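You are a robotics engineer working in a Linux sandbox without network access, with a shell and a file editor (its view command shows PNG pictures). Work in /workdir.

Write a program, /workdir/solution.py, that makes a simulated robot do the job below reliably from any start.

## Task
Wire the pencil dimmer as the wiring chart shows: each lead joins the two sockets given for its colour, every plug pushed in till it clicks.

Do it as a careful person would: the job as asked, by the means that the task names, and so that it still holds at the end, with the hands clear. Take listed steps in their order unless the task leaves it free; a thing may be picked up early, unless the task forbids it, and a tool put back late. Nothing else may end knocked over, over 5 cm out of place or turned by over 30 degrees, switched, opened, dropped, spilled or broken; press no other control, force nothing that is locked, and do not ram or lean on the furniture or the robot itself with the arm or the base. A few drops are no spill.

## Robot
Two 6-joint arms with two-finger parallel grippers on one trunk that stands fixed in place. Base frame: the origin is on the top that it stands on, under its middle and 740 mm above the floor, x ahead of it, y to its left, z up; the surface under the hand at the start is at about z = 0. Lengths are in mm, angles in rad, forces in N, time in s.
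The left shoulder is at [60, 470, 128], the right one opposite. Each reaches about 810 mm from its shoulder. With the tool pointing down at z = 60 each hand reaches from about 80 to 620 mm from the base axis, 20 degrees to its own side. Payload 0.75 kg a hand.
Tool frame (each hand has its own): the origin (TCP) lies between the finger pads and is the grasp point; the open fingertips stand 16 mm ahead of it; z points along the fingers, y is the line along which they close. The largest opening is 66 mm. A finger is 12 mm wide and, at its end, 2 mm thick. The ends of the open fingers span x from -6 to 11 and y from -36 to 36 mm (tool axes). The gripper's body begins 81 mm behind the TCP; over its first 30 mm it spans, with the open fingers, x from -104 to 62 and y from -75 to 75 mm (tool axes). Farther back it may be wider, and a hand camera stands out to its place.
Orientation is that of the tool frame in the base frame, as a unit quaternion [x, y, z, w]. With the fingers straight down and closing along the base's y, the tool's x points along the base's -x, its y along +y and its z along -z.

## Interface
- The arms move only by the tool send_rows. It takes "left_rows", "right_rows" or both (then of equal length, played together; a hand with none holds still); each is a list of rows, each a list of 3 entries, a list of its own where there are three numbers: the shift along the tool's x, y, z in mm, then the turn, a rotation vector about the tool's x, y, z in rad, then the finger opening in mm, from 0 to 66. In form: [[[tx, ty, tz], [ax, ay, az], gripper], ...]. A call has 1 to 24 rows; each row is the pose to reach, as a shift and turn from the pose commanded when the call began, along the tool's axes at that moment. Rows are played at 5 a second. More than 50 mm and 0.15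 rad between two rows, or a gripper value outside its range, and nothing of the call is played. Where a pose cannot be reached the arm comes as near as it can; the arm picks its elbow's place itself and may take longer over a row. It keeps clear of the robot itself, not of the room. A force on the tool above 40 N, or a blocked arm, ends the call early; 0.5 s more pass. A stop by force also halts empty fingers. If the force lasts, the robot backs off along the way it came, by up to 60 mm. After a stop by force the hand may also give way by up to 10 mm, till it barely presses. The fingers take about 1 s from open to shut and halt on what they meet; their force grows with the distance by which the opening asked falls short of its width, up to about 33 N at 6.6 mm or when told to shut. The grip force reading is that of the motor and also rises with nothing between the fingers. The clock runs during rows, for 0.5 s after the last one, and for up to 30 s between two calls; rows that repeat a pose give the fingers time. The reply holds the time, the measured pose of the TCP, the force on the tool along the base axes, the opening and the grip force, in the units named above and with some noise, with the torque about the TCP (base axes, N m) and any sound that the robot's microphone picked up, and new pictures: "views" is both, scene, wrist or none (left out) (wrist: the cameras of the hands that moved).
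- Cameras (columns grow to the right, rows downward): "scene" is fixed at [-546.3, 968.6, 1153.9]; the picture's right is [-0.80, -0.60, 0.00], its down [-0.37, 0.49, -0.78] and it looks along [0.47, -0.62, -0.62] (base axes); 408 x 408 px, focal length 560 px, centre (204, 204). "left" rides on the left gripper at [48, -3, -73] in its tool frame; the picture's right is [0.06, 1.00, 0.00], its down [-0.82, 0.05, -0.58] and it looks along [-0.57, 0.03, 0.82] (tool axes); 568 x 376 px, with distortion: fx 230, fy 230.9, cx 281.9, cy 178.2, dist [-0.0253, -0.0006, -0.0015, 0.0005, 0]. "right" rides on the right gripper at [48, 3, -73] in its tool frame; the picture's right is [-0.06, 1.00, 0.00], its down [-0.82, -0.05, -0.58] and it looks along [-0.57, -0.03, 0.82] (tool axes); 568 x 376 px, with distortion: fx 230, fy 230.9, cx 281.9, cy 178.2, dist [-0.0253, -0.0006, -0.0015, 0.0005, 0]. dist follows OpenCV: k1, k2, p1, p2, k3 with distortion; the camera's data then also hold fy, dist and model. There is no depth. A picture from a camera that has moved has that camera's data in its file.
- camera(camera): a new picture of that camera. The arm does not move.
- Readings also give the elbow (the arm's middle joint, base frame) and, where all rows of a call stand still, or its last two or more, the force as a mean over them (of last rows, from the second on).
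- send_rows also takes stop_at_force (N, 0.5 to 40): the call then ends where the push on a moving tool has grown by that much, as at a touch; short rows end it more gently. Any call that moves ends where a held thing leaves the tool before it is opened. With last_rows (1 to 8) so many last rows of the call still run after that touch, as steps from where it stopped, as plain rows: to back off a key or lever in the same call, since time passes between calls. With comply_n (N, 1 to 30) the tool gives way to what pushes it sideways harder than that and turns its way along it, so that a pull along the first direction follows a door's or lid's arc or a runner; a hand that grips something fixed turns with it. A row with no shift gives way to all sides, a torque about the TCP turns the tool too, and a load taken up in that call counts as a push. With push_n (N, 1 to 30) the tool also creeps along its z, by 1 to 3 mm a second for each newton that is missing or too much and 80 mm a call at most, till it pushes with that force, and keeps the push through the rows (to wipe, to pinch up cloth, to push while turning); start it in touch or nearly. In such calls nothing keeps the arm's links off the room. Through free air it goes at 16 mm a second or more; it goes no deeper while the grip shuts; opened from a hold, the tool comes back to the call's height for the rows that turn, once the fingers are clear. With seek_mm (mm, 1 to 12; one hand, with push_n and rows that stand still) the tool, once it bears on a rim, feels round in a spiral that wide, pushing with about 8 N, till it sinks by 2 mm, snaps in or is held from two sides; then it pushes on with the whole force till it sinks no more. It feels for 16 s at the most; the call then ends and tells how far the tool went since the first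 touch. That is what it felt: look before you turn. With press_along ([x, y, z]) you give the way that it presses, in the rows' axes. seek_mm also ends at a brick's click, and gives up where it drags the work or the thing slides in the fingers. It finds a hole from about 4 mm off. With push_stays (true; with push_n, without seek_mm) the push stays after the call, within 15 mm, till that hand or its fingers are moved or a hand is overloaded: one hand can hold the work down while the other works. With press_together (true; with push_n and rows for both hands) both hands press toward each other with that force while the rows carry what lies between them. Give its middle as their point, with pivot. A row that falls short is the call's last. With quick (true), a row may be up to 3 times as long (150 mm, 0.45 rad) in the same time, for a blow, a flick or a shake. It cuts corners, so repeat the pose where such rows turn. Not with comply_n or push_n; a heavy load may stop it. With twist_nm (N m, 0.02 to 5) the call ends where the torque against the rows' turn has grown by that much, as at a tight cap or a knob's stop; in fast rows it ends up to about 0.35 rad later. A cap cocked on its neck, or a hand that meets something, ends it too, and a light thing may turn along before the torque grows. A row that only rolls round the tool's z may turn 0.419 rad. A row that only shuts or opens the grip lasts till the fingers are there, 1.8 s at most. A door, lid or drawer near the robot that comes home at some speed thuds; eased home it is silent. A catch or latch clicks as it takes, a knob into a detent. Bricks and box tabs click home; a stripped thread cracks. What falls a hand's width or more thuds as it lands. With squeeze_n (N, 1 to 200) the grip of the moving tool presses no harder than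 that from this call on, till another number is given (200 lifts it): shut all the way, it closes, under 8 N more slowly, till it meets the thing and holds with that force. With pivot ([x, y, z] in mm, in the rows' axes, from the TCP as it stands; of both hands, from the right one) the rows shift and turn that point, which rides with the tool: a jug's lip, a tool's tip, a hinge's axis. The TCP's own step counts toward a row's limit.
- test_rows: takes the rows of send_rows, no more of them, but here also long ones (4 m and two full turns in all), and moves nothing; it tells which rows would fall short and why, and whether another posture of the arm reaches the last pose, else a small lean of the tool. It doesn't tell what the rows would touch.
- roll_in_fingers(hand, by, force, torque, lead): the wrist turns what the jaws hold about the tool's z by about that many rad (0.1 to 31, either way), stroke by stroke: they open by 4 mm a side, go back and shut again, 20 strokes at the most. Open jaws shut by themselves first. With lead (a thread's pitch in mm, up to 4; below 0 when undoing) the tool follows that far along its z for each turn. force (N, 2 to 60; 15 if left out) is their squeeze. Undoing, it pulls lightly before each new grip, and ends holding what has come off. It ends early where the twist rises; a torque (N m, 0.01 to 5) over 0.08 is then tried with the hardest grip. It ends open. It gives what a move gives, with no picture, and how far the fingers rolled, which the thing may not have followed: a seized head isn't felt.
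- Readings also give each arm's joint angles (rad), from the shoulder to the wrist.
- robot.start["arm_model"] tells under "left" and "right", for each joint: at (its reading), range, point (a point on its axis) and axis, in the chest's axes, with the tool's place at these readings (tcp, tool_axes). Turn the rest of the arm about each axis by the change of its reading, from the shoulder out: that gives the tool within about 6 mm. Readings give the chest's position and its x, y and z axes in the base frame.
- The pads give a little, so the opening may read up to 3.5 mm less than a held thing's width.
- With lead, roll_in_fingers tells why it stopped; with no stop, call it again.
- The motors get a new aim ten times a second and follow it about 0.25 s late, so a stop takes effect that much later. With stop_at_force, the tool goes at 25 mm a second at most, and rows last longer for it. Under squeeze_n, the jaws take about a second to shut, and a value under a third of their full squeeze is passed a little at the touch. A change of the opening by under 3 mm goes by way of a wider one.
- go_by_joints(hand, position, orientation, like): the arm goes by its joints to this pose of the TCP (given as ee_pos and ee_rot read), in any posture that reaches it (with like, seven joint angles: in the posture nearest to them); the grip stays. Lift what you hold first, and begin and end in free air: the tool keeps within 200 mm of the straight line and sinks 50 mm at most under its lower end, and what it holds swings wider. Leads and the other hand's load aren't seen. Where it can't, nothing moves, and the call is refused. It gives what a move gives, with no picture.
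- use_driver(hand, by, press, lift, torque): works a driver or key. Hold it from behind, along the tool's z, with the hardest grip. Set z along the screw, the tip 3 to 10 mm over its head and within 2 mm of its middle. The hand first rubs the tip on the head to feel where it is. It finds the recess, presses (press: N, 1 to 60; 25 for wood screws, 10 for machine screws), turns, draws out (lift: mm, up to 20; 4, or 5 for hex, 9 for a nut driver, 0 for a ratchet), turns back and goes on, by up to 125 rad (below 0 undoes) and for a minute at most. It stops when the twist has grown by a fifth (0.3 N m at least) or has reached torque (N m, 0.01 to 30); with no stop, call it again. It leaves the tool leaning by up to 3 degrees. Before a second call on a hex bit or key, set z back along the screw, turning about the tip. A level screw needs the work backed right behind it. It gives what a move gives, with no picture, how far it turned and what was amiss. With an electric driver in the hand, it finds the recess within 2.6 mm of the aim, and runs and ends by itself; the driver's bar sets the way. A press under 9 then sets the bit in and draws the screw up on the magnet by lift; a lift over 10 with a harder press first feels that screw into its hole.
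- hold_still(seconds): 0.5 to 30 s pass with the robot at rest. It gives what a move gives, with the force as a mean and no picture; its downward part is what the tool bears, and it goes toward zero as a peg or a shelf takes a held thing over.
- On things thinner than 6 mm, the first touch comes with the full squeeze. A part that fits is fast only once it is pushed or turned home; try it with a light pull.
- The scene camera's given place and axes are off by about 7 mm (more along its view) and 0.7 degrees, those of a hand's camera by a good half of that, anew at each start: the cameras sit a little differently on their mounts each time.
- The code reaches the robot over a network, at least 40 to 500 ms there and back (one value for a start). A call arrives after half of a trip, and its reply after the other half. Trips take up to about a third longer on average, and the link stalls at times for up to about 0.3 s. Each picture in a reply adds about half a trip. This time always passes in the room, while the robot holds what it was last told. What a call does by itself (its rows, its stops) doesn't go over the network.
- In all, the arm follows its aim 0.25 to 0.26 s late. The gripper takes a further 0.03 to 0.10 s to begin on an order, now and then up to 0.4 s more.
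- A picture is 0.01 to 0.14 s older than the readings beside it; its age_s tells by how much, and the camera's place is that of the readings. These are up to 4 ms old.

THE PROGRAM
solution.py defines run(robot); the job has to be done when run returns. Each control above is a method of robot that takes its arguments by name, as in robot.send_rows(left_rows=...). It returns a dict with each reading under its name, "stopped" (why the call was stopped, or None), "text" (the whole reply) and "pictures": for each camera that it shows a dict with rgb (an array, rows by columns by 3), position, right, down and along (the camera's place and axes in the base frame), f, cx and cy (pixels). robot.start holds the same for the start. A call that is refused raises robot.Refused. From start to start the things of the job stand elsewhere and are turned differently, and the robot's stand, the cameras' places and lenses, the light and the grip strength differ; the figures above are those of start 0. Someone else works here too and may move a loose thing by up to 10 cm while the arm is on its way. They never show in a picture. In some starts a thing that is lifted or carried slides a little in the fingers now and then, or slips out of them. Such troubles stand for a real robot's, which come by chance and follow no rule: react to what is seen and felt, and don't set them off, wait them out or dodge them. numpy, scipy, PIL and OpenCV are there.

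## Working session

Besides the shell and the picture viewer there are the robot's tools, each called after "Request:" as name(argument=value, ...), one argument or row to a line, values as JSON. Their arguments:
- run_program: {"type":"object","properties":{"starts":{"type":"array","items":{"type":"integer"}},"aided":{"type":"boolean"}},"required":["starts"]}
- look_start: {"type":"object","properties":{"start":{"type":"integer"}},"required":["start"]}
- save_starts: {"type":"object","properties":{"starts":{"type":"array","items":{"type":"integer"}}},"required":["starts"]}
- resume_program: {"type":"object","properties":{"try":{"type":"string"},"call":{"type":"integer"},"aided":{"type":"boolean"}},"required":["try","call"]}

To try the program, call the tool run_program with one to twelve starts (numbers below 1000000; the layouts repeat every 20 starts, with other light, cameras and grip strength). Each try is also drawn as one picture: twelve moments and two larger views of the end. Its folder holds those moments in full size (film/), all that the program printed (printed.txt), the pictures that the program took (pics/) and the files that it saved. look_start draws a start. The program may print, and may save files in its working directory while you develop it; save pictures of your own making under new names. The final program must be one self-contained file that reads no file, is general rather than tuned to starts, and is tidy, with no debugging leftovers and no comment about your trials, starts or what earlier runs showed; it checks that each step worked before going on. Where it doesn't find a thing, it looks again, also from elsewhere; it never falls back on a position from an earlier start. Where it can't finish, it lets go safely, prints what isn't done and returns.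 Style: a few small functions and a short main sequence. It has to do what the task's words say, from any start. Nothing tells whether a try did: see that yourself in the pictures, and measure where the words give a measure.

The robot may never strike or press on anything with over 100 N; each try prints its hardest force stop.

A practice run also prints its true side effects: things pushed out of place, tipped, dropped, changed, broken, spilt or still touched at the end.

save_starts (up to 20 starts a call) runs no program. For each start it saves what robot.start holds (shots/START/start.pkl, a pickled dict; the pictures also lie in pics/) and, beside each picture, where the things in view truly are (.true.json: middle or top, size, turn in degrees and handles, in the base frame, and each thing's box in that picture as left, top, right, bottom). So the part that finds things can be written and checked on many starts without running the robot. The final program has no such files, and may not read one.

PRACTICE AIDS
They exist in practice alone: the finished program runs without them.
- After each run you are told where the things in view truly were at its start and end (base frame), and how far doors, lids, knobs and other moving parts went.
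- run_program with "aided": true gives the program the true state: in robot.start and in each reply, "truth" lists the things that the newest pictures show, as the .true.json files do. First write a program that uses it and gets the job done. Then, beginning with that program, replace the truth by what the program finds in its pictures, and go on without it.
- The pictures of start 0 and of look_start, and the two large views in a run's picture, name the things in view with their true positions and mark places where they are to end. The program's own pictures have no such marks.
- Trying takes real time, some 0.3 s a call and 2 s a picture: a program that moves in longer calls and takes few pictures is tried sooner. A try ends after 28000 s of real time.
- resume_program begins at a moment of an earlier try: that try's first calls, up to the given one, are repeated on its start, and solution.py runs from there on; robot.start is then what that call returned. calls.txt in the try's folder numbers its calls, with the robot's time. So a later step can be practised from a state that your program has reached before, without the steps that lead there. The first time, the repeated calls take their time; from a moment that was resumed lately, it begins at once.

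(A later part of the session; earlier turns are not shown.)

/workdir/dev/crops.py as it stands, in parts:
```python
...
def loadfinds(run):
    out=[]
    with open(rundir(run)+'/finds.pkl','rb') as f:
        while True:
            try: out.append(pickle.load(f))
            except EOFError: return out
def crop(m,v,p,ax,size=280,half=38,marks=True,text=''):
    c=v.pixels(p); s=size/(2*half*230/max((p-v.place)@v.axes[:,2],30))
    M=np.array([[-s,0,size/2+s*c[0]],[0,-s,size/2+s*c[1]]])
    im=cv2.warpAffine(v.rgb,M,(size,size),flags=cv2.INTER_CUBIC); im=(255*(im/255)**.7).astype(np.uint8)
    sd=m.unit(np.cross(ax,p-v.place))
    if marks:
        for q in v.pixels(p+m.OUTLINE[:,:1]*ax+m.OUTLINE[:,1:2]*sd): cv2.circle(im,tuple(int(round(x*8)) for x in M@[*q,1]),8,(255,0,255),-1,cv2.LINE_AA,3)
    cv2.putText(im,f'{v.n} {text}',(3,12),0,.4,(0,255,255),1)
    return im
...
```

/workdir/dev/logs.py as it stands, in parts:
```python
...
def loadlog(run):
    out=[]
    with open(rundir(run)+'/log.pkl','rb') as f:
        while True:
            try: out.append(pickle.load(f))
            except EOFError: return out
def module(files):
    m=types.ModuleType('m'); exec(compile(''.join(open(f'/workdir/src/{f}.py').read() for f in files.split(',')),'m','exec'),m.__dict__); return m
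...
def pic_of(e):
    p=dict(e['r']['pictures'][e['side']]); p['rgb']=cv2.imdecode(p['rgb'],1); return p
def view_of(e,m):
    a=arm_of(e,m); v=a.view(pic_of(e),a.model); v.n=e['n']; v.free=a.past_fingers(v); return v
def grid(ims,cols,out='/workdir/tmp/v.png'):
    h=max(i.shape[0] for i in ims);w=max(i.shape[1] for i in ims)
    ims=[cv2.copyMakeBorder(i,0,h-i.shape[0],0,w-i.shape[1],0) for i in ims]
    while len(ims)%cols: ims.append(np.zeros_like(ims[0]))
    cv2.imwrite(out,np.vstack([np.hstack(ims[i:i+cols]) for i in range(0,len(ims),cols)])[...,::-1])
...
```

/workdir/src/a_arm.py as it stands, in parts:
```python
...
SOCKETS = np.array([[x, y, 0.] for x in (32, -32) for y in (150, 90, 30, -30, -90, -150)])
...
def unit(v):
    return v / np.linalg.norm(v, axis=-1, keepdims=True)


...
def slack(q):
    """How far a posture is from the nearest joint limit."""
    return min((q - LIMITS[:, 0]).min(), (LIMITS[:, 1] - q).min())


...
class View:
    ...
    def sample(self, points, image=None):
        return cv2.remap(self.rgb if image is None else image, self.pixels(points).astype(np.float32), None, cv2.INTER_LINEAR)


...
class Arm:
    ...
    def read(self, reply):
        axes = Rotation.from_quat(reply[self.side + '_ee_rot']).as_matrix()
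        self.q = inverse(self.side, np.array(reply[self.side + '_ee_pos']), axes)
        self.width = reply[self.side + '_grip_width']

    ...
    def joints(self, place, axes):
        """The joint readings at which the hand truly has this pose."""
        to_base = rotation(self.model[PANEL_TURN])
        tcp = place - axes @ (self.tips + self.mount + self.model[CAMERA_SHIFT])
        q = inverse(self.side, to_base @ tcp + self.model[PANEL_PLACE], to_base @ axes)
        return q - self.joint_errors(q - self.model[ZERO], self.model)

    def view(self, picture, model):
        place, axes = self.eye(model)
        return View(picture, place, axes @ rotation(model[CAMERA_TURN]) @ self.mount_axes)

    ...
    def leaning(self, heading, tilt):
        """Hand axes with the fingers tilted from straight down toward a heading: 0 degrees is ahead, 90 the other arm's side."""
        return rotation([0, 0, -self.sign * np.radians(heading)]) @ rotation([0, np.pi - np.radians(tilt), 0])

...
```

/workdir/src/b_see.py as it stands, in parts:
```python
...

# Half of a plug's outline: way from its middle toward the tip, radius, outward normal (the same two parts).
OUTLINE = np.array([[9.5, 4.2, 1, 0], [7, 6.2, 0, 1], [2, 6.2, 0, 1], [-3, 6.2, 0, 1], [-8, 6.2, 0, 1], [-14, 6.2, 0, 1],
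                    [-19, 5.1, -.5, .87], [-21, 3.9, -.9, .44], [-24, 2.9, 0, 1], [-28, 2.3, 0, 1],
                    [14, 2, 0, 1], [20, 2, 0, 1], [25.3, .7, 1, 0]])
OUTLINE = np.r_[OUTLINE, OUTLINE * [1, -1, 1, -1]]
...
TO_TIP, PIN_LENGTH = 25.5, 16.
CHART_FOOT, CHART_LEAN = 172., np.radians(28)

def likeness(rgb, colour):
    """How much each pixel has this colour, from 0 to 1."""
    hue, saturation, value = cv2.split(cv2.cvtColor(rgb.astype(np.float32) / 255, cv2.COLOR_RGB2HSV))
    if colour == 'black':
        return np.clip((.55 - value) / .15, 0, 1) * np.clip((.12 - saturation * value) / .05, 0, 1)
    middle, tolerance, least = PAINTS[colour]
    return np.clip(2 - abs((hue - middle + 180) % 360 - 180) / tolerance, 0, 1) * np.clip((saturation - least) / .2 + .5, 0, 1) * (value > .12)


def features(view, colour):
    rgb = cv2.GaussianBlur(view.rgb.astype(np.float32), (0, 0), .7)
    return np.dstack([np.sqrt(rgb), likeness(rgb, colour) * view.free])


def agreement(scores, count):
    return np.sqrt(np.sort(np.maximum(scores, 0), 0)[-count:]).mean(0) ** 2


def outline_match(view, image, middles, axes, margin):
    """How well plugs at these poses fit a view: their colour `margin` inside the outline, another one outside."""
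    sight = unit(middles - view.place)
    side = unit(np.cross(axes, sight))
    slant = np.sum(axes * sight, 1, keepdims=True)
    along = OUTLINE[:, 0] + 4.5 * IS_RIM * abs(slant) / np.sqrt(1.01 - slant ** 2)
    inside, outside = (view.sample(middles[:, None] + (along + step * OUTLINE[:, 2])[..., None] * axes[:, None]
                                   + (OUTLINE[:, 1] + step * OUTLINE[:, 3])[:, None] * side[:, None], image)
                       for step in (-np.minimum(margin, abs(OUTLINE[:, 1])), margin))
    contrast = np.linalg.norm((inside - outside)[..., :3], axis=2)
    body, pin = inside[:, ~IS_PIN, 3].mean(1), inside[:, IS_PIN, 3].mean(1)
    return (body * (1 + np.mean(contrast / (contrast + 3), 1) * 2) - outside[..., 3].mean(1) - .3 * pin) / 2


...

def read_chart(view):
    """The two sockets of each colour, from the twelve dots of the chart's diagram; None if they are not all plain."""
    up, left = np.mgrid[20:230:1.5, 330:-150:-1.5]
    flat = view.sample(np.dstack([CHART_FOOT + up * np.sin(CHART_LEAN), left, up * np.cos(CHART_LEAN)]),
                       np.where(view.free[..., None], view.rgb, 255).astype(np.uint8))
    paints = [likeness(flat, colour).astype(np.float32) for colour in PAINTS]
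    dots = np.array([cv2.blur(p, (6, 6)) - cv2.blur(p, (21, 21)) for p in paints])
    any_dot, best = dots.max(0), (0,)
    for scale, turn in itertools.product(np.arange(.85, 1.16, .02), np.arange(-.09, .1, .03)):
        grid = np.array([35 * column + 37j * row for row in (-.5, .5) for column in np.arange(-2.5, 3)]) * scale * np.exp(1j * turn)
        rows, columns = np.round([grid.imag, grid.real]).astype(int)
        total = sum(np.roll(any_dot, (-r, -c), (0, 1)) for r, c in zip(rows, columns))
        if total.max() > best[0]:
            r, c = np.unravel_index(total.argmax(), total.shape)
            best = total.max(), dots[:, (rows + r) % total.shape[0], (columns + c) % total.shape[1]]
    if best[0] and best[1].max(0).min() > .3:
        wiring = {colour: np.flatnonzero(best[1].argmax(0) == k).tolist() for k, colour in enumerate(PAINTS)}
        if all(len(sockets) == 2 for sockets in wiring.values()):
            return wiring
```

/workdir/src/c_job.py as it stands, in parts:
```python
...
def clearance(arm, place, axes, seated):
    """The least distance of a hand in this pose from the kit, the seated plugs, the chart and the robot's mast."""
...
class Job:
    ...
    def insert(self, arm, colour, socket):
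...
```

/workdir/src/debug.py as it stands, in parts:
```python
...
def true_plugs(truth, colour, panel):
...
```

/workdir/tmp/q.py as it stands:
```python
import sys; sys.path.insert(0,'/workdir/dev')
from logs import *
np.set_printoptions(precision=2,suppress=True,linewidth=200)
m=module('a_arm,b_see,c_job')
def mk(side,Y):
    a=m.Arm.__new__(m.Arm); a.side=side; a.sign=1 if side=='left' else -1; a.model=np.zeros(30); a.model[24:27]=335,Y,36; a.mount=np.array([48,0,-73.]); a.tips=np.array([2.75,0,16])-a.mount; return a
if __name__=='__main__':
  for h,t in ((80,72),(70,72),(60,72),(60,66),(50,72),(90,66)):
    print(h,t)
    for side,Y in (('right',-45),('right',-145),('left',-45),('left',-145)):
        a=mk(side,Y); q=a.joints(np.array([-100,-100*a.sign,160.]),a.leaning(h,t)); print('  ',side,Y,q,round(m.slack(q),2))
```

View /workdir/tmp/v.png

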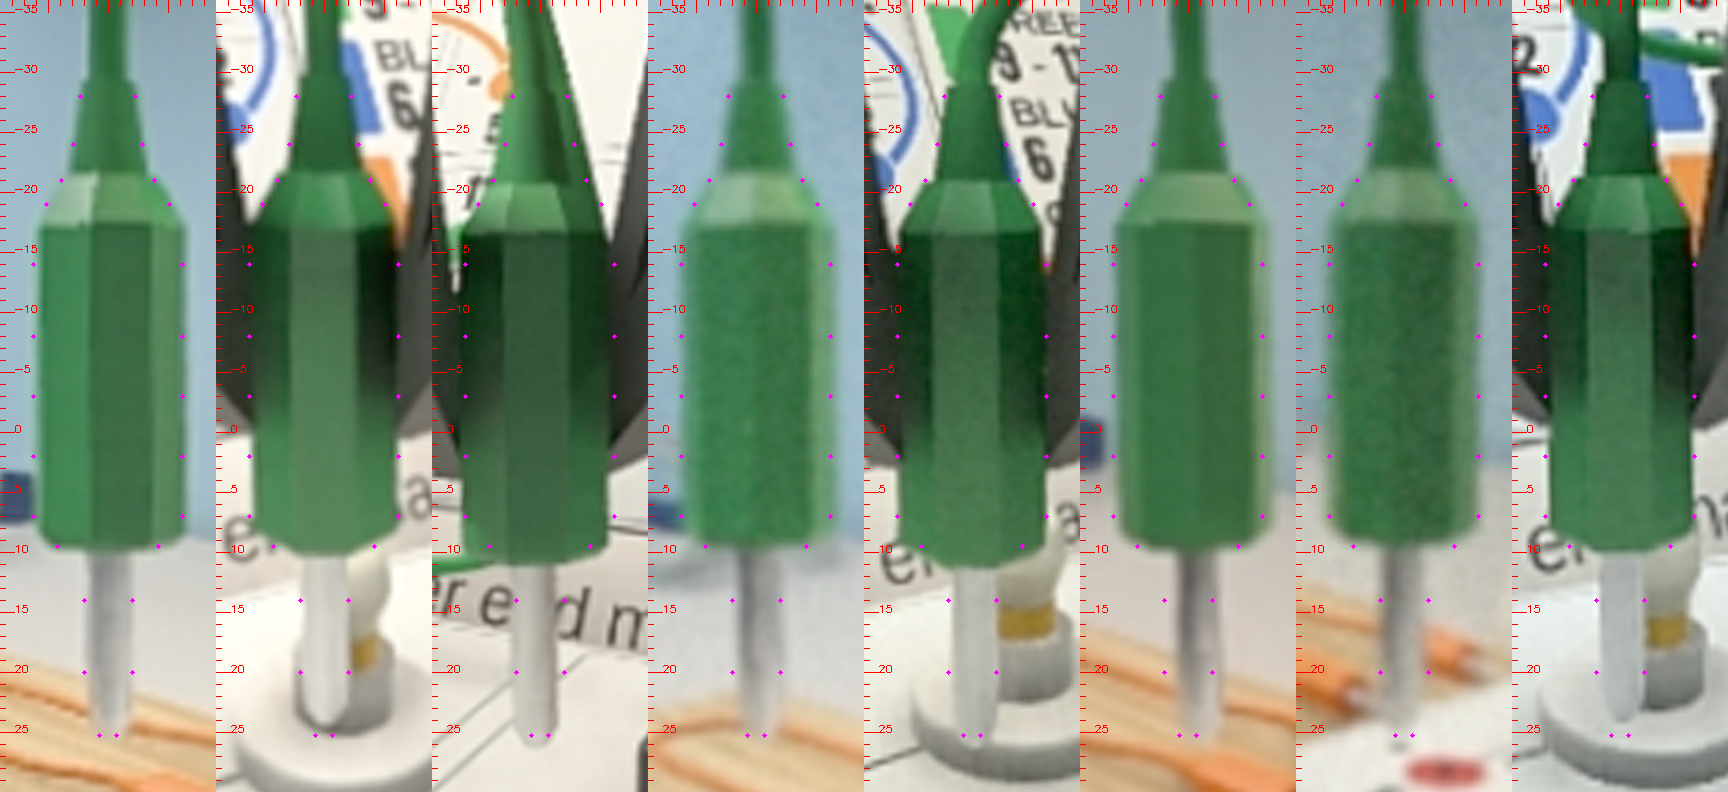

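```bash
cd /workdir; cat > tmp/q2.py <<'E'
from q import *
UP=m.UP
for Y in (-45,-95,-145):
  for side,s,seated in (('right',6,{0,1,2,3,4,7,8,9,10}),('right',6,{0,1,2,3,4}),('right',6,{0}),('left',11,{1,2,3,4,5,7,8,9,10}),('left',11,{1,2,3,4,5}),('left',11,{5})):
    a=mk(side,Y); print(Y,side,s+1,len(seated),end=': ')
    for h in range(0,91,10):
        R=a.leaning(h,52); p=m.SOCKETS[s]+13*UP+2*R[:,2]
        print(h,'(%d %.2f)'%(m.clearance(a,p,R,seated),min(m.slack(a.joints(p+z*UP,R)) for z in (0,80))),end=' ')
    print()
E
cd tmp; python3 q2.py
```

```text
-45 right 7 9: 0 (9 0.22) 10 (9 0.36) 20 (10 0.46) 30 (12 0.54) 40 (9 0.53) 50 (0 0.34) 60 (-1 0.15) 70 (3 0.09) 80 (2 0.26) 90 (5 0.45) 
-45 right 7 5: 0 (9 0.22) 10 (9 0.36) 20 (10 0.46) 30 (12 0.54) 40 (13 0.53) 50 (7 0.34) 60 (2 0.15) 70 (3 0.09) 80 (7 0.26) 90 (11 0.45) 
-45 right 7 1: 0 (9 0.22) 10 (9 0.36) 20 (10 0.46) 30 (12 0.54) 40 (13 0.53) 50 (7 0.34) 60 (2 0.15) 70 (3 0.09) 80 (7 0.26) 90 (11 0.45) 
-45 left 12 9: 0 (15 -0.10) 10 (15 -0.10) 20 (15 -0.10) 30 (11 -0.00) 40 (8 0.27) 50 (0 0.35) 60 (-1 0.37) 70 (3 0.30) 80 (2 0.37) 90 (5 0.34) 
-45 left 12 5: 0 (15 -0.10) 10 (15 -0.10) 20 (15 -0.10) 30 (11 -0.00) 40 (8 0.27) 50 (8 0.35) 60 (6 0.37) 70 (9 0.30) 80 (8 0.37) 90 (15 0.34) 
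-45 left 12 1: 0 (15 -0.10) 10 (15 -0.10) 20 (15 -0.10) 30 (11 -0.00) 40 (8 0.27) 50 (8 0.35) 60 (6 0.37) 70 (9 0.30) 80 (8 0.37) 90 (15 0.34) 
-95 right 7 9: 0 (9 0.44) 10 (9 0.53) 20 (10 0.61) 30 (12 0.66) 40 (9 0.48) 50 (0 0.29) 60 (-1 0.10) 70 (3 0.10) 80 (2 0.28) 90 (5 0.47) 
-95 right 7 5: 0 (9 0.44) 10 (9 0.53) 20 (10 0.61) 30 (12 0.66) 40 (13 0.48) 50 (7 0.29) 60 (2 0.10) 70 (3 0.10) 80 (7 0.28) 90 (11 0.47) 
-95 right 7 1: 0 (9 0.44) 10 (9 0.53) 20 (10 0.61) 30 (12 0.66) 40 (13 0.48) 50 (7 0.29) 60 (2 0.10) 70 (3 0.10) 80 (7 0.28) 90 (11 0.47) 
-95 left 12 9: 0 (15 -0.10) 10 (15 -0.10) 20 (15 -0.10) 30 (11 -0.10) 40 (8 -0.10) 50 (0 -0.10) 60 (-1 -0.10) 70 (3 0.07) 80 (2 -0.10) 90 (5 -0.10) 
-95 left 12 5: 0 (15 -0.10) 10 (15 -0.10) 20 (15 -0.10) 30 (11 -0.10) 40 (8 -0.10) 50 (8 -0.10) 60 (6 -0.10) 70 (9 0.07) 80 (8 -0.10) 90 (15 -0.10) 
-95 left 12 1: 0 (15 -0.10) 10 (15 -0.10) 20 (15 -0.10) 30 (11 -0.10) 40 (8 -0.10) 50 (8 -0.10) 60 (6 -0.10) 70 (9 0.07) 80 (8 -0.10) 90 (15 -0.10) 
-145 right 7 9: 0 (9 0.60) 10 (9 0.68) 20 (10 0.75) 30 (12 0.61) 40 (9 0.44) 50 (0 0.27) 60 (-1 0.13) 70 (3 0.17) 80 (2 0.34) 90 (5 0.51) 
-145 right 7 5: 0 (9 0.60) 10 (9 0.68) 20 (10 0.75) 30 (12 0.61) 40 (13 0.44) 50 (7 0.27) 60 (2 0.13) 70 (3 0.17) 80 (7 0.34) 90 (11 0.51) 
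-145 right 7 1: 0 (9 0.60) 10 (9 0.68) 20 (10 0.75) 30 (12 0.61) 40 (13 0.44) 50 (7 0.27) 60 (2 0.13) 70 (3 0.17) 80 (7 0.34) 90 (11 0.51) 
-145 left 12 9: 0 (15 -0.10) 10 (15 -0.10) 20 (15 -0.10) 30 (11 -0.10) 40 (8 -0.10) 50 (0 -0.10) 60 (-1 -0.10) 70 (3 -0.10) 80 (2 -0.10) 90 (5 -0.10) 
-145 left 12 5: 0 (15 -0.10) 10 (15 -0.10) 20 (15 -0.10) 30 (11 -0.10) 40 (8 -0.10) 50 (8 -0.10) 60 (6 -0.10) 70 (9 -0.10) 80 (8 -0.10) 90 (15 -0.10) 
-145 left 12 1: 0 (15 -0.10) 10 (15 -0.10) 20 (15 -0.10) 30 (11 -0.10) 40 (8 -0.10) 50 (8 -0.10) 60 (6 -0.10) 70 (9 -0.10) 80 (8 -0.10) 90 (15 -0.10) 
```

```bash
cd /workdir; python3 - <<'E'
s=open('src/b_see.py').read()
a=s.index("# Half of a plug's outline"); b=s.index("CHART_FOOT,")
s=s[:a]+'''# Edges on one half of a plug: way from its middle toward the tip, to the side and toward the camera; their outward
# normal (first two parts); how much the plug's colour counts just inside and just outside of them.
EDGES = np.array([
    [24.9, .6, 0, 1, 0, -.3, -.3], [20, 1.9, 0, 0, 1, -1, -.7], [14, 1.9, 0, 0, 1, -1, -.7],
    [9, 1, 5, 1, 0, 1, -.7], [9, 3.3, 4, 1, 0, 1, -.7], [6, 6.1, 0, 0, 1, 1, -.7], [1, 6.1, 0, 0, 1, 1, -.7],
    [-6, 6.1, 0, 0, 1, .5, -.7], [-14, 6.1, 0, 0, 1, .5, -.7], [-17, 1, 6, -1, 0, 1, 0], [-17, 3.5, 5, -1, 0, 1, 0],
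    [-19, 4.7, 0, -.57, .82, 1, -.7], [-21, 1.2, 3, -1, 0, .5, .5], [-24, 2.8, 0, 0, 1, .5, -.7], [-28, 2.3, 0, 0, 1, .5, -.7]])
EDGES = np.r_[EDGES, EDGES * [1, -1, 1, 1, -1, 1, 1]]
TO_TIP, PIN_LENGTH = 25., 16.
'''+s[b:]
a=s.index("def outline_match"); b=s.index("def read_chart")
s=s[:a]+'''def plug_match(view, image, middles, axes, margin):
    """How well plugs at these poses fit a view, going by what lies `margin` to either side of their edges."""
    side = unit(np.cross(axes, middles - view.place))
    frames = np.stack([axes, side, np.cross(axes, side)], 1)
    normals = np.c_[EDGES[:, 3:5], np.zeros(len(EDGES))]
    inside, outside = (view.sample(middles[:, None] + (EDGES[:, :3] + way * normals) @ frames, image) for way in (-margin, margin))
    contrast = np.linalg.norm((inside - outside)[..., :3], axis=2)
    paint = inside[..., 3] @ EDGES[:, 5] / 20
    return paint * (.5 + 1.5 * np.mean(contrast / (contrast + 2), 1)) + outside[..., 3] @ EDGES[:, 6] / 40


def find_plug(views, colour, middle, reach, axis, sway, shun=(), witnesses=3):
    """Middle, axis and score of the best plug within `reach` of a place and about `sway` of an axis."""
    dice = np.random.default_rng(0)
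    images = [features(view, colour) for view in views]
    middles = middle + dice.uniform(-1, 1, (int(np.prod(np.ones(3) * reach) / 6000) + 2, 1000, 3)) * reach
    middles = middles[agreement([v.sample(middles, i[..., 3].copy()) for v, i in zip(views, images)], 2) > .2 + .3 * (witnesses == 2)]
    for place in shun:
        middles = middles[np.linalg.norm(middles - place, axis=1) > 25]
    if not len(middles):
        return middle, axis, 0
    middles = dice.choice(middles, 12000 if np.max(sway) > .2 else 2000)
    axes = unit(axis + dice.normal(size=middles.shape) * sway)
    for step in np.geomspace(3, .05, 14):
        scores = agreement([plug_match(v, i, middles, axes, .4 + .6 * step) for v, i in zip(views, images)], witnesses)
        best = np.argsort(PRIOR * np.log1p((((axes - axis) / sway) ** 2).sum(1)) - scores)[:25]
        found = middles[best[0]], axes[best[0]], scores[best[0]]
        poses = np.c_[middles, 17 * axes][best]
        trials = dice.choice(poses, (3, 600))
        poses = np.r_[poses, trials[0] + (trials[1] - trials[2]) * dice.random((600, 1)) + step * dice.normal(size=(600, 6))]
        middles, axes = poses[:, :3], unit(poses[:, 3:])
    return found


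PRIOR = .01


'''+s[b:]
s=s.replace("* (value > .12)","* (value > .07)")
open('src/b_see.py','w').write(s)
s=open('dev/crops.py').read()
s=s.replace("p+m.OUTLINE[:,:1]*ax+m.OUTLINE[:,1:2]*sd","p+m.EDGES[:,:3]@np.array([ax,sd,np.cross(ax,sd)])")
open('dev/crops.py','w').write(s)
E
cat > dev/ev.py <<'E'
"""ev.py RUNS tag : rerun the finds with the present code and compare with truth"""
import sys; sys.path.insert(0,'/workdir/dev')
from crops import *
np.set_printoptions(precision=1,suppress=True,linewidth=200)
def cases(m,runs,tag):
    for run in runs:
        L={e['n']:e for e in loadlog(run) if 'side' in e}
        for f in loadfinds(run):
            if f['tag'].endswith(tag):
                V=[view_of(L[n],m) for n in f['views']]
                T=[t for n in f['views'][::-1][:3] for t in m.true_plugs(L[n]['r'].get('truth') or [],f['colour'],f['panel']) if np.linalg.norm(t[0]-f['out'][0])<35]
                yield run,f,V,(T[0] if T else None),L[f['views'][-1]]
def err(m,v,p,ax,T):
    ce,ta,tl=T; sd=m.unit(np.cross(ta,ce-v.place)); B=np.array([np.cross(sd,ta),sd,ta])
    return np.r_[B@(p-ce),np.degrees(B@ax)[:2],(B@(p+25*ax-ce-25*ta))[:2]]
if __name__=='__main__':
    m=module('a_arm,b_see,c_job,debug'); E=[]; ims=[]
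    for run,f,V,T,e in cases(m,sys.argv[1].split(','),sys.argv[2]):
        a=list(f['args'])
        if len(sys.argv)>3: exec(sys.argv[3])
        p,ax,s=m._find0(V,f['colour'],*a); ims.append(crop(m,V[-1],p,ax,text=run+' %.2f'%s))
        if T: E.append(err(m,V[-1],p,ax,T)); print(run,f['views'][-3:],f['colour'],'%.2f'%s,E[-1],'tilt',T[2],'prior',err(m,V[-1],a[0],a[2],T)[[0,2,3,5]],'old %.2f'%f['out'][2])
        else: print(run,f['views'][-3:],f['colour'],'%.2f'%s,'vs old',err(m,V[-1],p,ax,(*f['out'][:2],0)))
    print('median',np.median(E,0),'mad',1.48*np.median(abs(E-np.median(E,0)),0)); grid(ims[:30],6)
E
time python3 dev/ev.py 13:0,13:5,13:6,13:13 insert "V=V[1:]; V[0].free[:]=1; a[3]=.07"
```

```text
13:0 [85, 86] green 1.22 [ 1.8  0.   1.4 -2.   1.   0.9  0.5] tilt 2 prior [-0.2  0.7  0.8  0.2] old 0.52
13:0 [125, 126] green 1.20 [ 1.8  0.2  1.2 -6.1 -0.  -0.9  0.2] tilt 2 prior [-1.4  1.5 -0.4 -1.5] old 0.51
13:0 [150, 151] green 0.96 [ 1.4  0.2  0.6 -2.4  0.4  0.3  0.3] tilt 3 prior [2.4 1.2 4.8 4.5] old 0.35
13:0 [195, 196] green 1.24 [ 0.4 -0.2  1.2 -4.7  0.3 -1.7 -0.1] tilt 2 prior [ 0.   1.6 -0.7 -0.3] old 0.44
13:0 [250, 251] green 1.20 [ 1.5 -0.3  0.9 -5.8 -0.9 -1.  -0.7] tilt 2 prior [-1.1 -2.4 -0.5 -1.3] old 0.49
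13:0 [278, 279] green 1.06 [ 0.1 -0.5  0.6 -1.8 -0.  -0.7 -0.5] tilt 0 prior [-0.2  1.3 -0.3 -0.3] old 0.51
13:0 [294, 295] green 1.10 [ 1.7 -0.   0.5 -3.   1.4  0.3  0.6] tilt 8 prior [12.2 12.  -7.4  9. ] old 0.30
13:5 [85, 86] green 1.21 [ 2.7 -0.2  0.9 -6.8  1.2 -0.3  0.4] tilt 2 prior [ 1.  -1.8  0.4  1.2] old 0.49
13:5 [113, 114] green 1.23 [ 2.3 -0.1  0.7 -3.5 -1.1  0.7 -0.6] tilt 0 prior [ 1.5 -0.2  1.4  2.1] old 0.58
13:5 [130, 131] green 1.06 [ 2.2  0.1  0.9 -6.4  0.7 -0.6  0.4] tilt 2 prior [ 0.5  0.4 -0.1  0.5] old 0.48
13:6 [88, 89] green 1.21 [ 2.3  0.6  0.9 -3.6  0.5  0.8  0.8] tilt 1 prior [ 0.5 -1.   0.6  0.7] old 0.48
13:6 [116, 117] green 1.24 [ 0.7 -0.2  0.9 -3.8 -0.3 -1.  -0.3] tilt 1 prior [ 0.7  0.3 -0.5  0.5] old 0.55
13:6 [159, 160] green 1.16 [ 0.6 -0.5  0.9  5.  -0.5  2.8 -0.7] tilt 6 prior [ 1.2  0.9 -0.4  1. ] old 0.56
13:6 [187, 188] green 0.99 [ 2.8  0.3  1.  -5.8  0.6  0.2  0.5] tilt 1 prior [-0.   0.2  0.1  0. ] old 0.33
13:6 [247, 248] green 1.26 [ 0.4 -0.   0.8 -4.1  0.8 -1.4  0.3] tilt 5 prior [ 0.2 -1.6  2.6  1.4] old 0.48
13:6 [275, 276] green 1.31 [ 1.  -0.   1.  -4.6 -0.6 -1.  -0.3] tilt 1 prior [-3.   2.9 -0.6 -3.2] old 0.48
13:13 [88, 89] green 1.16 [ 3.3  0.2  1.  -6.8  0.5  0.4  0.4] tilt 1 prior [ 0.5 -0.4  0.3  0.7] old 0.52
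13:13 [105, 106] green 1.14 [ 1.   0.8  0.2 -1.4  0.3  0.4  0.9] tilt 1 prior [ 1.6 -0.   0.9  2. ] old 0.47
13:13 [151, 152] green 1.21 [ 2.3  0.2  0.4 -3.8  0.7  0.7  0.5] tilt 6 prior [ 0.5 -0.   5.1  2.8] old 0.47
13:13 [219, 220] green 1.20 [ 2.7 -0.3  0.9 -4.8 -0.6  0.6 -0.6] tilt 1 prior [ 0.   1.3 -0.6 -0.2] old 0.50
13:13 [242, 243] green 1.17 [ 0.1  0.2  0.1  2.7 -1.   1.3 -0.2] tilt 4 prior [3.3 0.7 3.2 4.7] old 0.37
median [ 1.7 -0.   0.9 -3.8  0.3  0.3  0.3] mad [1.1 0.3 0.2 2.6 0.6 0.9 0.6]
real	0m3.038s
user	0m2.870s
sys	0m0.247s
```

```bash
cd /workdir; for t in 24.5 25.3; do python3 dev/ev.py 13:0,13:5,13:6,13:13 insert "V=V[1:]; V[0].free[:]=1; a[3]=.07; m.EDGES[[0,15],0]=$t" | tail -1; done; python3 dev/ev.py 13:0,13:5,13:6,13:13 take "if len(V)==2: a[3]=.4; a[1]=60";  python3 dev/ev.py 13:0,13:5,13:6,13:13 pick_up
```

```text
median [ 1.6  0.   0.9 -4.8  0.1 -0.2  0.2] mad [1.2 0.3 0.2 2.7 0.8 0.9 0.6]
median [ 1.6  0.   0.9 -3.2  0.4  0.6  0.3] mad [1.1 0.3 0.3 2.7 0.6 1.3 0.6]
13:0 [73, 75] green 0.79 [ 0.6 -1.3  0.4  4.  -3.6  2.4 -2.8] tilt 4 prior [ 5.2 -3.7  4.2  7. ] old 0.61
13:0 [73, 75, 77] green 0.86 [ 0.8 -0.8  0.5  3.9 -1.5  2.5 -1.5] tilt 4 prior [0.7 1.6 2.8 1.9] old 0.66
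13:0 [183, 185] green 0.55 [ 24.3  -1.6  10.5  -7.2 -33.9  21.2 -16.4] tilt 36 prior [11.2  6.   0.  11.2] old 0.54
13:0 [183, 185, 187] green 0.32 [ 20.3   6.6   9.4   0.5 -37.1  20.6  -9.6] tilt 36 prior [26.  11.2 12.6 31.5] old 0.29
13:0 [211, 213] green 0.93 [-1.1 -0.3  0.3  2.2 33.6 -0.1 14.4] tilt 36 prior [44.9 31.4  0.  44.9] old 0.86
13:0 [211, 213, 215] green 0.95 [-1.1  0.2  0.2  7.1 33.5  2.  14.8] tilt 36 prior [-0.9  0.8  7.2  2.2] old 0.83
13:0 [234, 236] green 0.92 [-0.8  0.4  0.1  1.2 33.  -0.3 14.8] tilt 35 prior [41.3 28.6  0.  41.3] old 0.89
13:0 [234, 236, 238] green 0.97 [-0.7  0.8  0.   5.9 33.   1.8 15.2] tilt 35 prior [-0.7  0.9  6.   1.9] old 0.84
13:0 [266, 268] green 1.01 [-0.1 -0.3 -0.1  0.2 -0.  -0.  -0.3] tilt 31 prior [36.1 36.1 -4.  34.4] old 0.83
13:0 [266, 268, 270] green 1.00 [-0.2 -0.4 -0.   0.6 -0.1  0.1 -0.4] tilt 31 prior [ 0.  -0.8  0.9  0.4] old 0.85
13:5 [73, 75] green 0.74 [ 1.2 -1.1 -0.1  4.5 -4.5  3.1 -3.1] tilt 4 prior [ 2.2 -6.1  4.1  4. ] old 0.58
13:5 [73, 75, 77] green 0.82 [ 0.8  0.2 -0.4  5.1 -0.6  3.  -0. ] tilt 4 prior [2.6 0.6 8.2 6.2] old 0.62
13:5 [101, 103] green 1.02 [  0.7   0.5   0.3 -29.6  27.2 -12.2  12.4] tilt 44 prior [34.1 19.1  0.  34.1] old 0.85
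13:5 [101, 103, 105] green 0.99 [  0.9   0.    0.5 -20.5  34.2  -8.   14.9] tilt 44 prior [  0.7   0.  -21.   -8.5] old 0.80
13:5 [163, 165] green 0.37 vs old [-26.3   0.7  -1.4  42.3   3.5  -7.8   2.2]
13:5 [177, 179] green 0.49 [ 2.8 -0.2  0.6  1.1 38.5  3.2 16.6] tilt 40 prior [42.2 11.9  0.  42.2] old 0.38
13:5 [191, 193] green 0.52 [ 4.8 -0.6  1.7  5.5 37.3  7.1 15.7] tilt 41 prior [42.7 13.6  0.  42.7] old 0.44
13:5 [205, 207] green 0.58 [ 3.7 -0.4  1.3  6.  36.7  6.3 15.6] tilt 39 prior [44.1 12.6  0.  44.1] old 0.47
13:6 [76, 78] green 0.78 [ 0.4 -1.1 -0.5  2.1 -2.4  1.3 -2.1] tilt 4 prior [ 8.1 -5.8  4.2  9.9] old 0.64
13:6 [76, 78, 80] green 0.87 [ 0.4 -0.8 -0.6  2.2 -1.5  1.4 -1.4] tilt 4 prior [0.8 0.5 2.7 2. ] old 0.69
13:6 [104, 106] green 1.05 [  0.    0.1  -0.4 -28.1  29.9 -12.2  13.2] tilt 46 prior [33.6 19.2  0.  33.6] old 0.84
13:6 [104, 106, 108] green 1.02 [  0.3   0.1  -0.  -19.8  36.2  -8.4  15.9] tilt 46 prior [ -0.9  -0.5 -21.4 -10.2] old 0.77
13:6 [220, 222] green 0.49 vs old [ -9.3  11.7 -10.6 -29.9  39.1 -22.3  28.7]
13:6 [234, 236] green 0.66 [ 4.1 -0.1  2.3 -0.8 37.7  3.8 16.4] tilt 39 prior [46.1 13.6  0.  46.1] old 0.52
13:6 [234, 236, 238] green 0.48 [ 0.3 -4.2  1.6  4.8 36.1  2.4 11.5] tilt 40 prior [6.3 2.8 4.4 8.2] old 0.39
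13:6 [263, 265] green 1.02 [  0.    0.2   0.6 -36.2  25.1 -15.8  11.1] tilt 50 prior [11.8 20.1  0.  11.8] old 0.79
13:6 [263, 265, 267] green 1.00 [  0.3   0.2   0.8 -27.8  33.6 -11.8  14.9] tilt 50 prior [  1.2   0.7 -25.2  -9.8] old 0.87
13:13 [76, 78] green 0.94 [ 0.7 -0.2  0.4 -3.3  0.4 -0.7  0. ] tilt 3 prior [ 3.9 -1.   0.   3.9] old 0.76
13:13 [76, 78, 80] green 0.99 [ 0.6  0.   0.1 -2.7 -1.1 -0.6 -0.5] tilt 3 prior [ 1.   0.6 -2.1  0.1] old 0.80
13:13 [138, 140] green 0.76 [ 0.6 -0.   0.  23.9 -9.8 11.  -4.3] tilt 27 prior [15.   5.4  0.  15. ] old 0.74
13:13 [138, 140, 142] green 0.82 [ 0.5  0.2 -0.3 25.4 -3.8 11.6 -1.5] tilt 27 prior [ 0.9  0.5 25.8 12.2] old 0.75
13:13 [167, 169] green 0.67 [ 0.3 -0.3  0.9 -1.1  0.3 -0.2 -0.2] tilt 57 prior [ 11.4  14.6 -24.4   0.7] old 0.37
13:13 [180, 182] green 0.66 [ 0.4  0.2  1.  -0.6  0.8  0.1  0.6] tilt 57 prior [ 11.1  14.2 -23.    1.1] old 0.36
13:13 [193, 195] green 0.67 [ 0.5  0.6  1.1 -0.3  1.2  0.4  1.1] tilt 57 prior [ 11.   15.1 -22.3   1.3] old 0.36
13:13 [207, 209] green 0.67 [  0.    0.2  -0.4  43.8 -18.3  19.2  -7.8] tilt 57 prior [11.7 15.9  0.  11.7] old 0.57
13:13 [207, 209, 211] green 0.69 [  0.2   0.1  -0.3  35.4 -31.7  15.7 -13.7] tilt 57 prior [ 3.   0.8 43.2 21.9] old 0.67
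median [0.5 0.  0.3 1.1 0.6 1.6 0.3] mad [ 0.6  0.4  0.7  5.7 37.8  3.1 15.4]
13:0 [47, 49, 51] green 0.75 [ 0.8 -0.2  0.   3.   0.3  2.1 -0.1] tilt 90 prior [-56.7 241.1   0.  -56.7] old 0.69
13:0 [47, 49, 51] green 0.74 [ 0.  -0.   0.1  0.7 -0.2  0.3 -0.1] tilt 90 prior [-30.3 241.1   0.  -30.3] old 0.67
13:0 [55, 57] green 0.84 [0.6 0.1 0.2 0.2 0.1 0.7 0.2] tilt 90 prior [-2.7 -1.6  0.  -2.7] old 0.80
13:0 [60] green 0.99 [-0.9  0.1 -0.2 -1.3 -0.1 -1.5  0.1] tilt 90 prior [ 0.5 -0.4 -1.3 -0.1] old 0.94
13:5 [47, 49, 51] green 0.82 [ 1.1 -0.2 -0.8  4.7 -0.6  3.2 -0.5] tilt 90 prior [-30.5 241.1   0.  -30.5] old 0.79
13:5 [47, 49, 51] green 0.77 [-0.1  0.  -0.1  1.8  0.2  0.7  0.1] tilt 90 prior [-57.2 241.1   0.  -57.2] old 0.72
13:5 [55, 57] green 0.79 [ 0.4  0.1 -0.3 -0.   0.2  0.4  0.2] tilt 90 prior [-1.7 -1.1  0.  -1.7] old 0.79
13:5 [60] green 0.96 [-2.3 -0.  -0.2 -0.3  0.3 -2.4  0.1] tilt 90 prior [-0.3 -0.8 -0.8 -0.6] old 0.90
13:6 [50, 52, 54] green 0.77 [ 1.9 -0.5 -0.5  4.4 -1.   3.8 -0.9] tilt 90 prior [-57.5 241.1   0.  -57.5] old 0.73
13:6 [50, 52, 54] green 0.74 [-0.1  0.1  0.  -0.4  0.4 -0.2  0.3] tilt 90 prior [-30.6 241.1   0.  -30.6] old 0.71
13:6 [58, 60] green 0.87 [ 0.4  0.1  0.1 -0.6  0.3  0.1  0.2] tilt 90 prior [-1.5 -0.8  0.  -1.5] old 0.84
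13:6 [63] green 0.99 [-1.3 -0.5 -0.1  0.6 -0.2 -1.  -0.6] tilt 90 prior [-0.1 -0.8 -0.5 -0.4] old 0.94
13:13 [50, 52, 54] green 0.75 [-0.  -0.1 -0.1 -3.7  1.  -1.6  0.4] tilt 90 prior [-57.8 241.1   0.  -57.8] old 0.70
13:13 [50, 52, 54] green 0.71 [-1.   0.2 -0.1 -1.   0.9 -1.4  0.6] tilt 90 prior [-30.7 241.1   0.  -30.7] old 0.67
13:13 [58, 60] green 0.86 [ 0.2 -0.1  0.2 -0.  -0.   0.1 -0.1] tilt 90 prior [ 0.  -1.1  0.   0. ] old 0.82
13:13 [63] green 0.98 [-0.2 -0.2 -0.   0.2 -0.4 -0.1 -0.4] tilt 90 prior [0.8 0.  0.7 1.1] old 0.94
median [ 0.  -0.  -0.1  0.1  0.2  0.1  0.1] mad [0.7 0.2 0.2 0.9 0.3 1.3 0.3]
```

```bash
cd /workdir; python3 - <<'E'
import sys; sys.path.insert(0,'dev')
from logs import *
ims=[]
for run,ns in (('13:0',(183,185,187)),('13:5',(163,165,177,179)),('13:6',(220,222)),('13:0',(294,295)),('13:13',(169,))):
    for e in loadlog(run):
        if e['n'] in ns and 'side' in e:
            im=cv2.resize(pic_of(e)['rgb'][::-1,::-1].copy(),None,fx=.7,fy=.7,interpolation=cv2.INTER_AREA); cv2.putText(im,f"{run} {e['n']}",(5,15),0,.5,(0,255,255),1); ims.append(im)
            print(run,e['n'],[t['centre'] for t in e['r']['truth'] if t['name']=='green banana plug'])
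grid(ims,4)
E
```

```text
13:0 183 [[223.0, -5.0, 340.0], [275.0, -24.0, 124.0]]
13:0 185 [[222.0, -4.0, 340.0], [250.0, -23.0, 121.0]]
13:0 187 [[222.0, -4.0, 340.0], [250.0, -23.0, 121.0]]
13:5 163 [[224.0, -3.0, 343.0], [201.0, -24.0, 128.0]]
13:5 165 [[224.0, -3.0, 343.0], [204.0, -15.0, 130.0]]
13:5 177 [[224.0, -2.0, 342.0], [203.0, -23.0, 126.0]]
13:5 179 [[223.0, -2.0, 342.0], [206.0, -19.0, 126.0]]
13:6 220 [[223.0, -7.0, 341.0], [243.0, -21.0, 125.0]]
13:6 222 [[223.0, -6.0, 341.0], [205.0, -19.0, 125.0]]
13:0 294 [[367.0, -66.0, 46.0], [355.0, -191.0, 99.0]]
13:0 295 [[367.0, -66.0, 46.0], [355.0, -191.0, 99.0]]
13:13 169 [[223.0, -7.0, 360.0], [251.0, 18.0, 146.0]]
```

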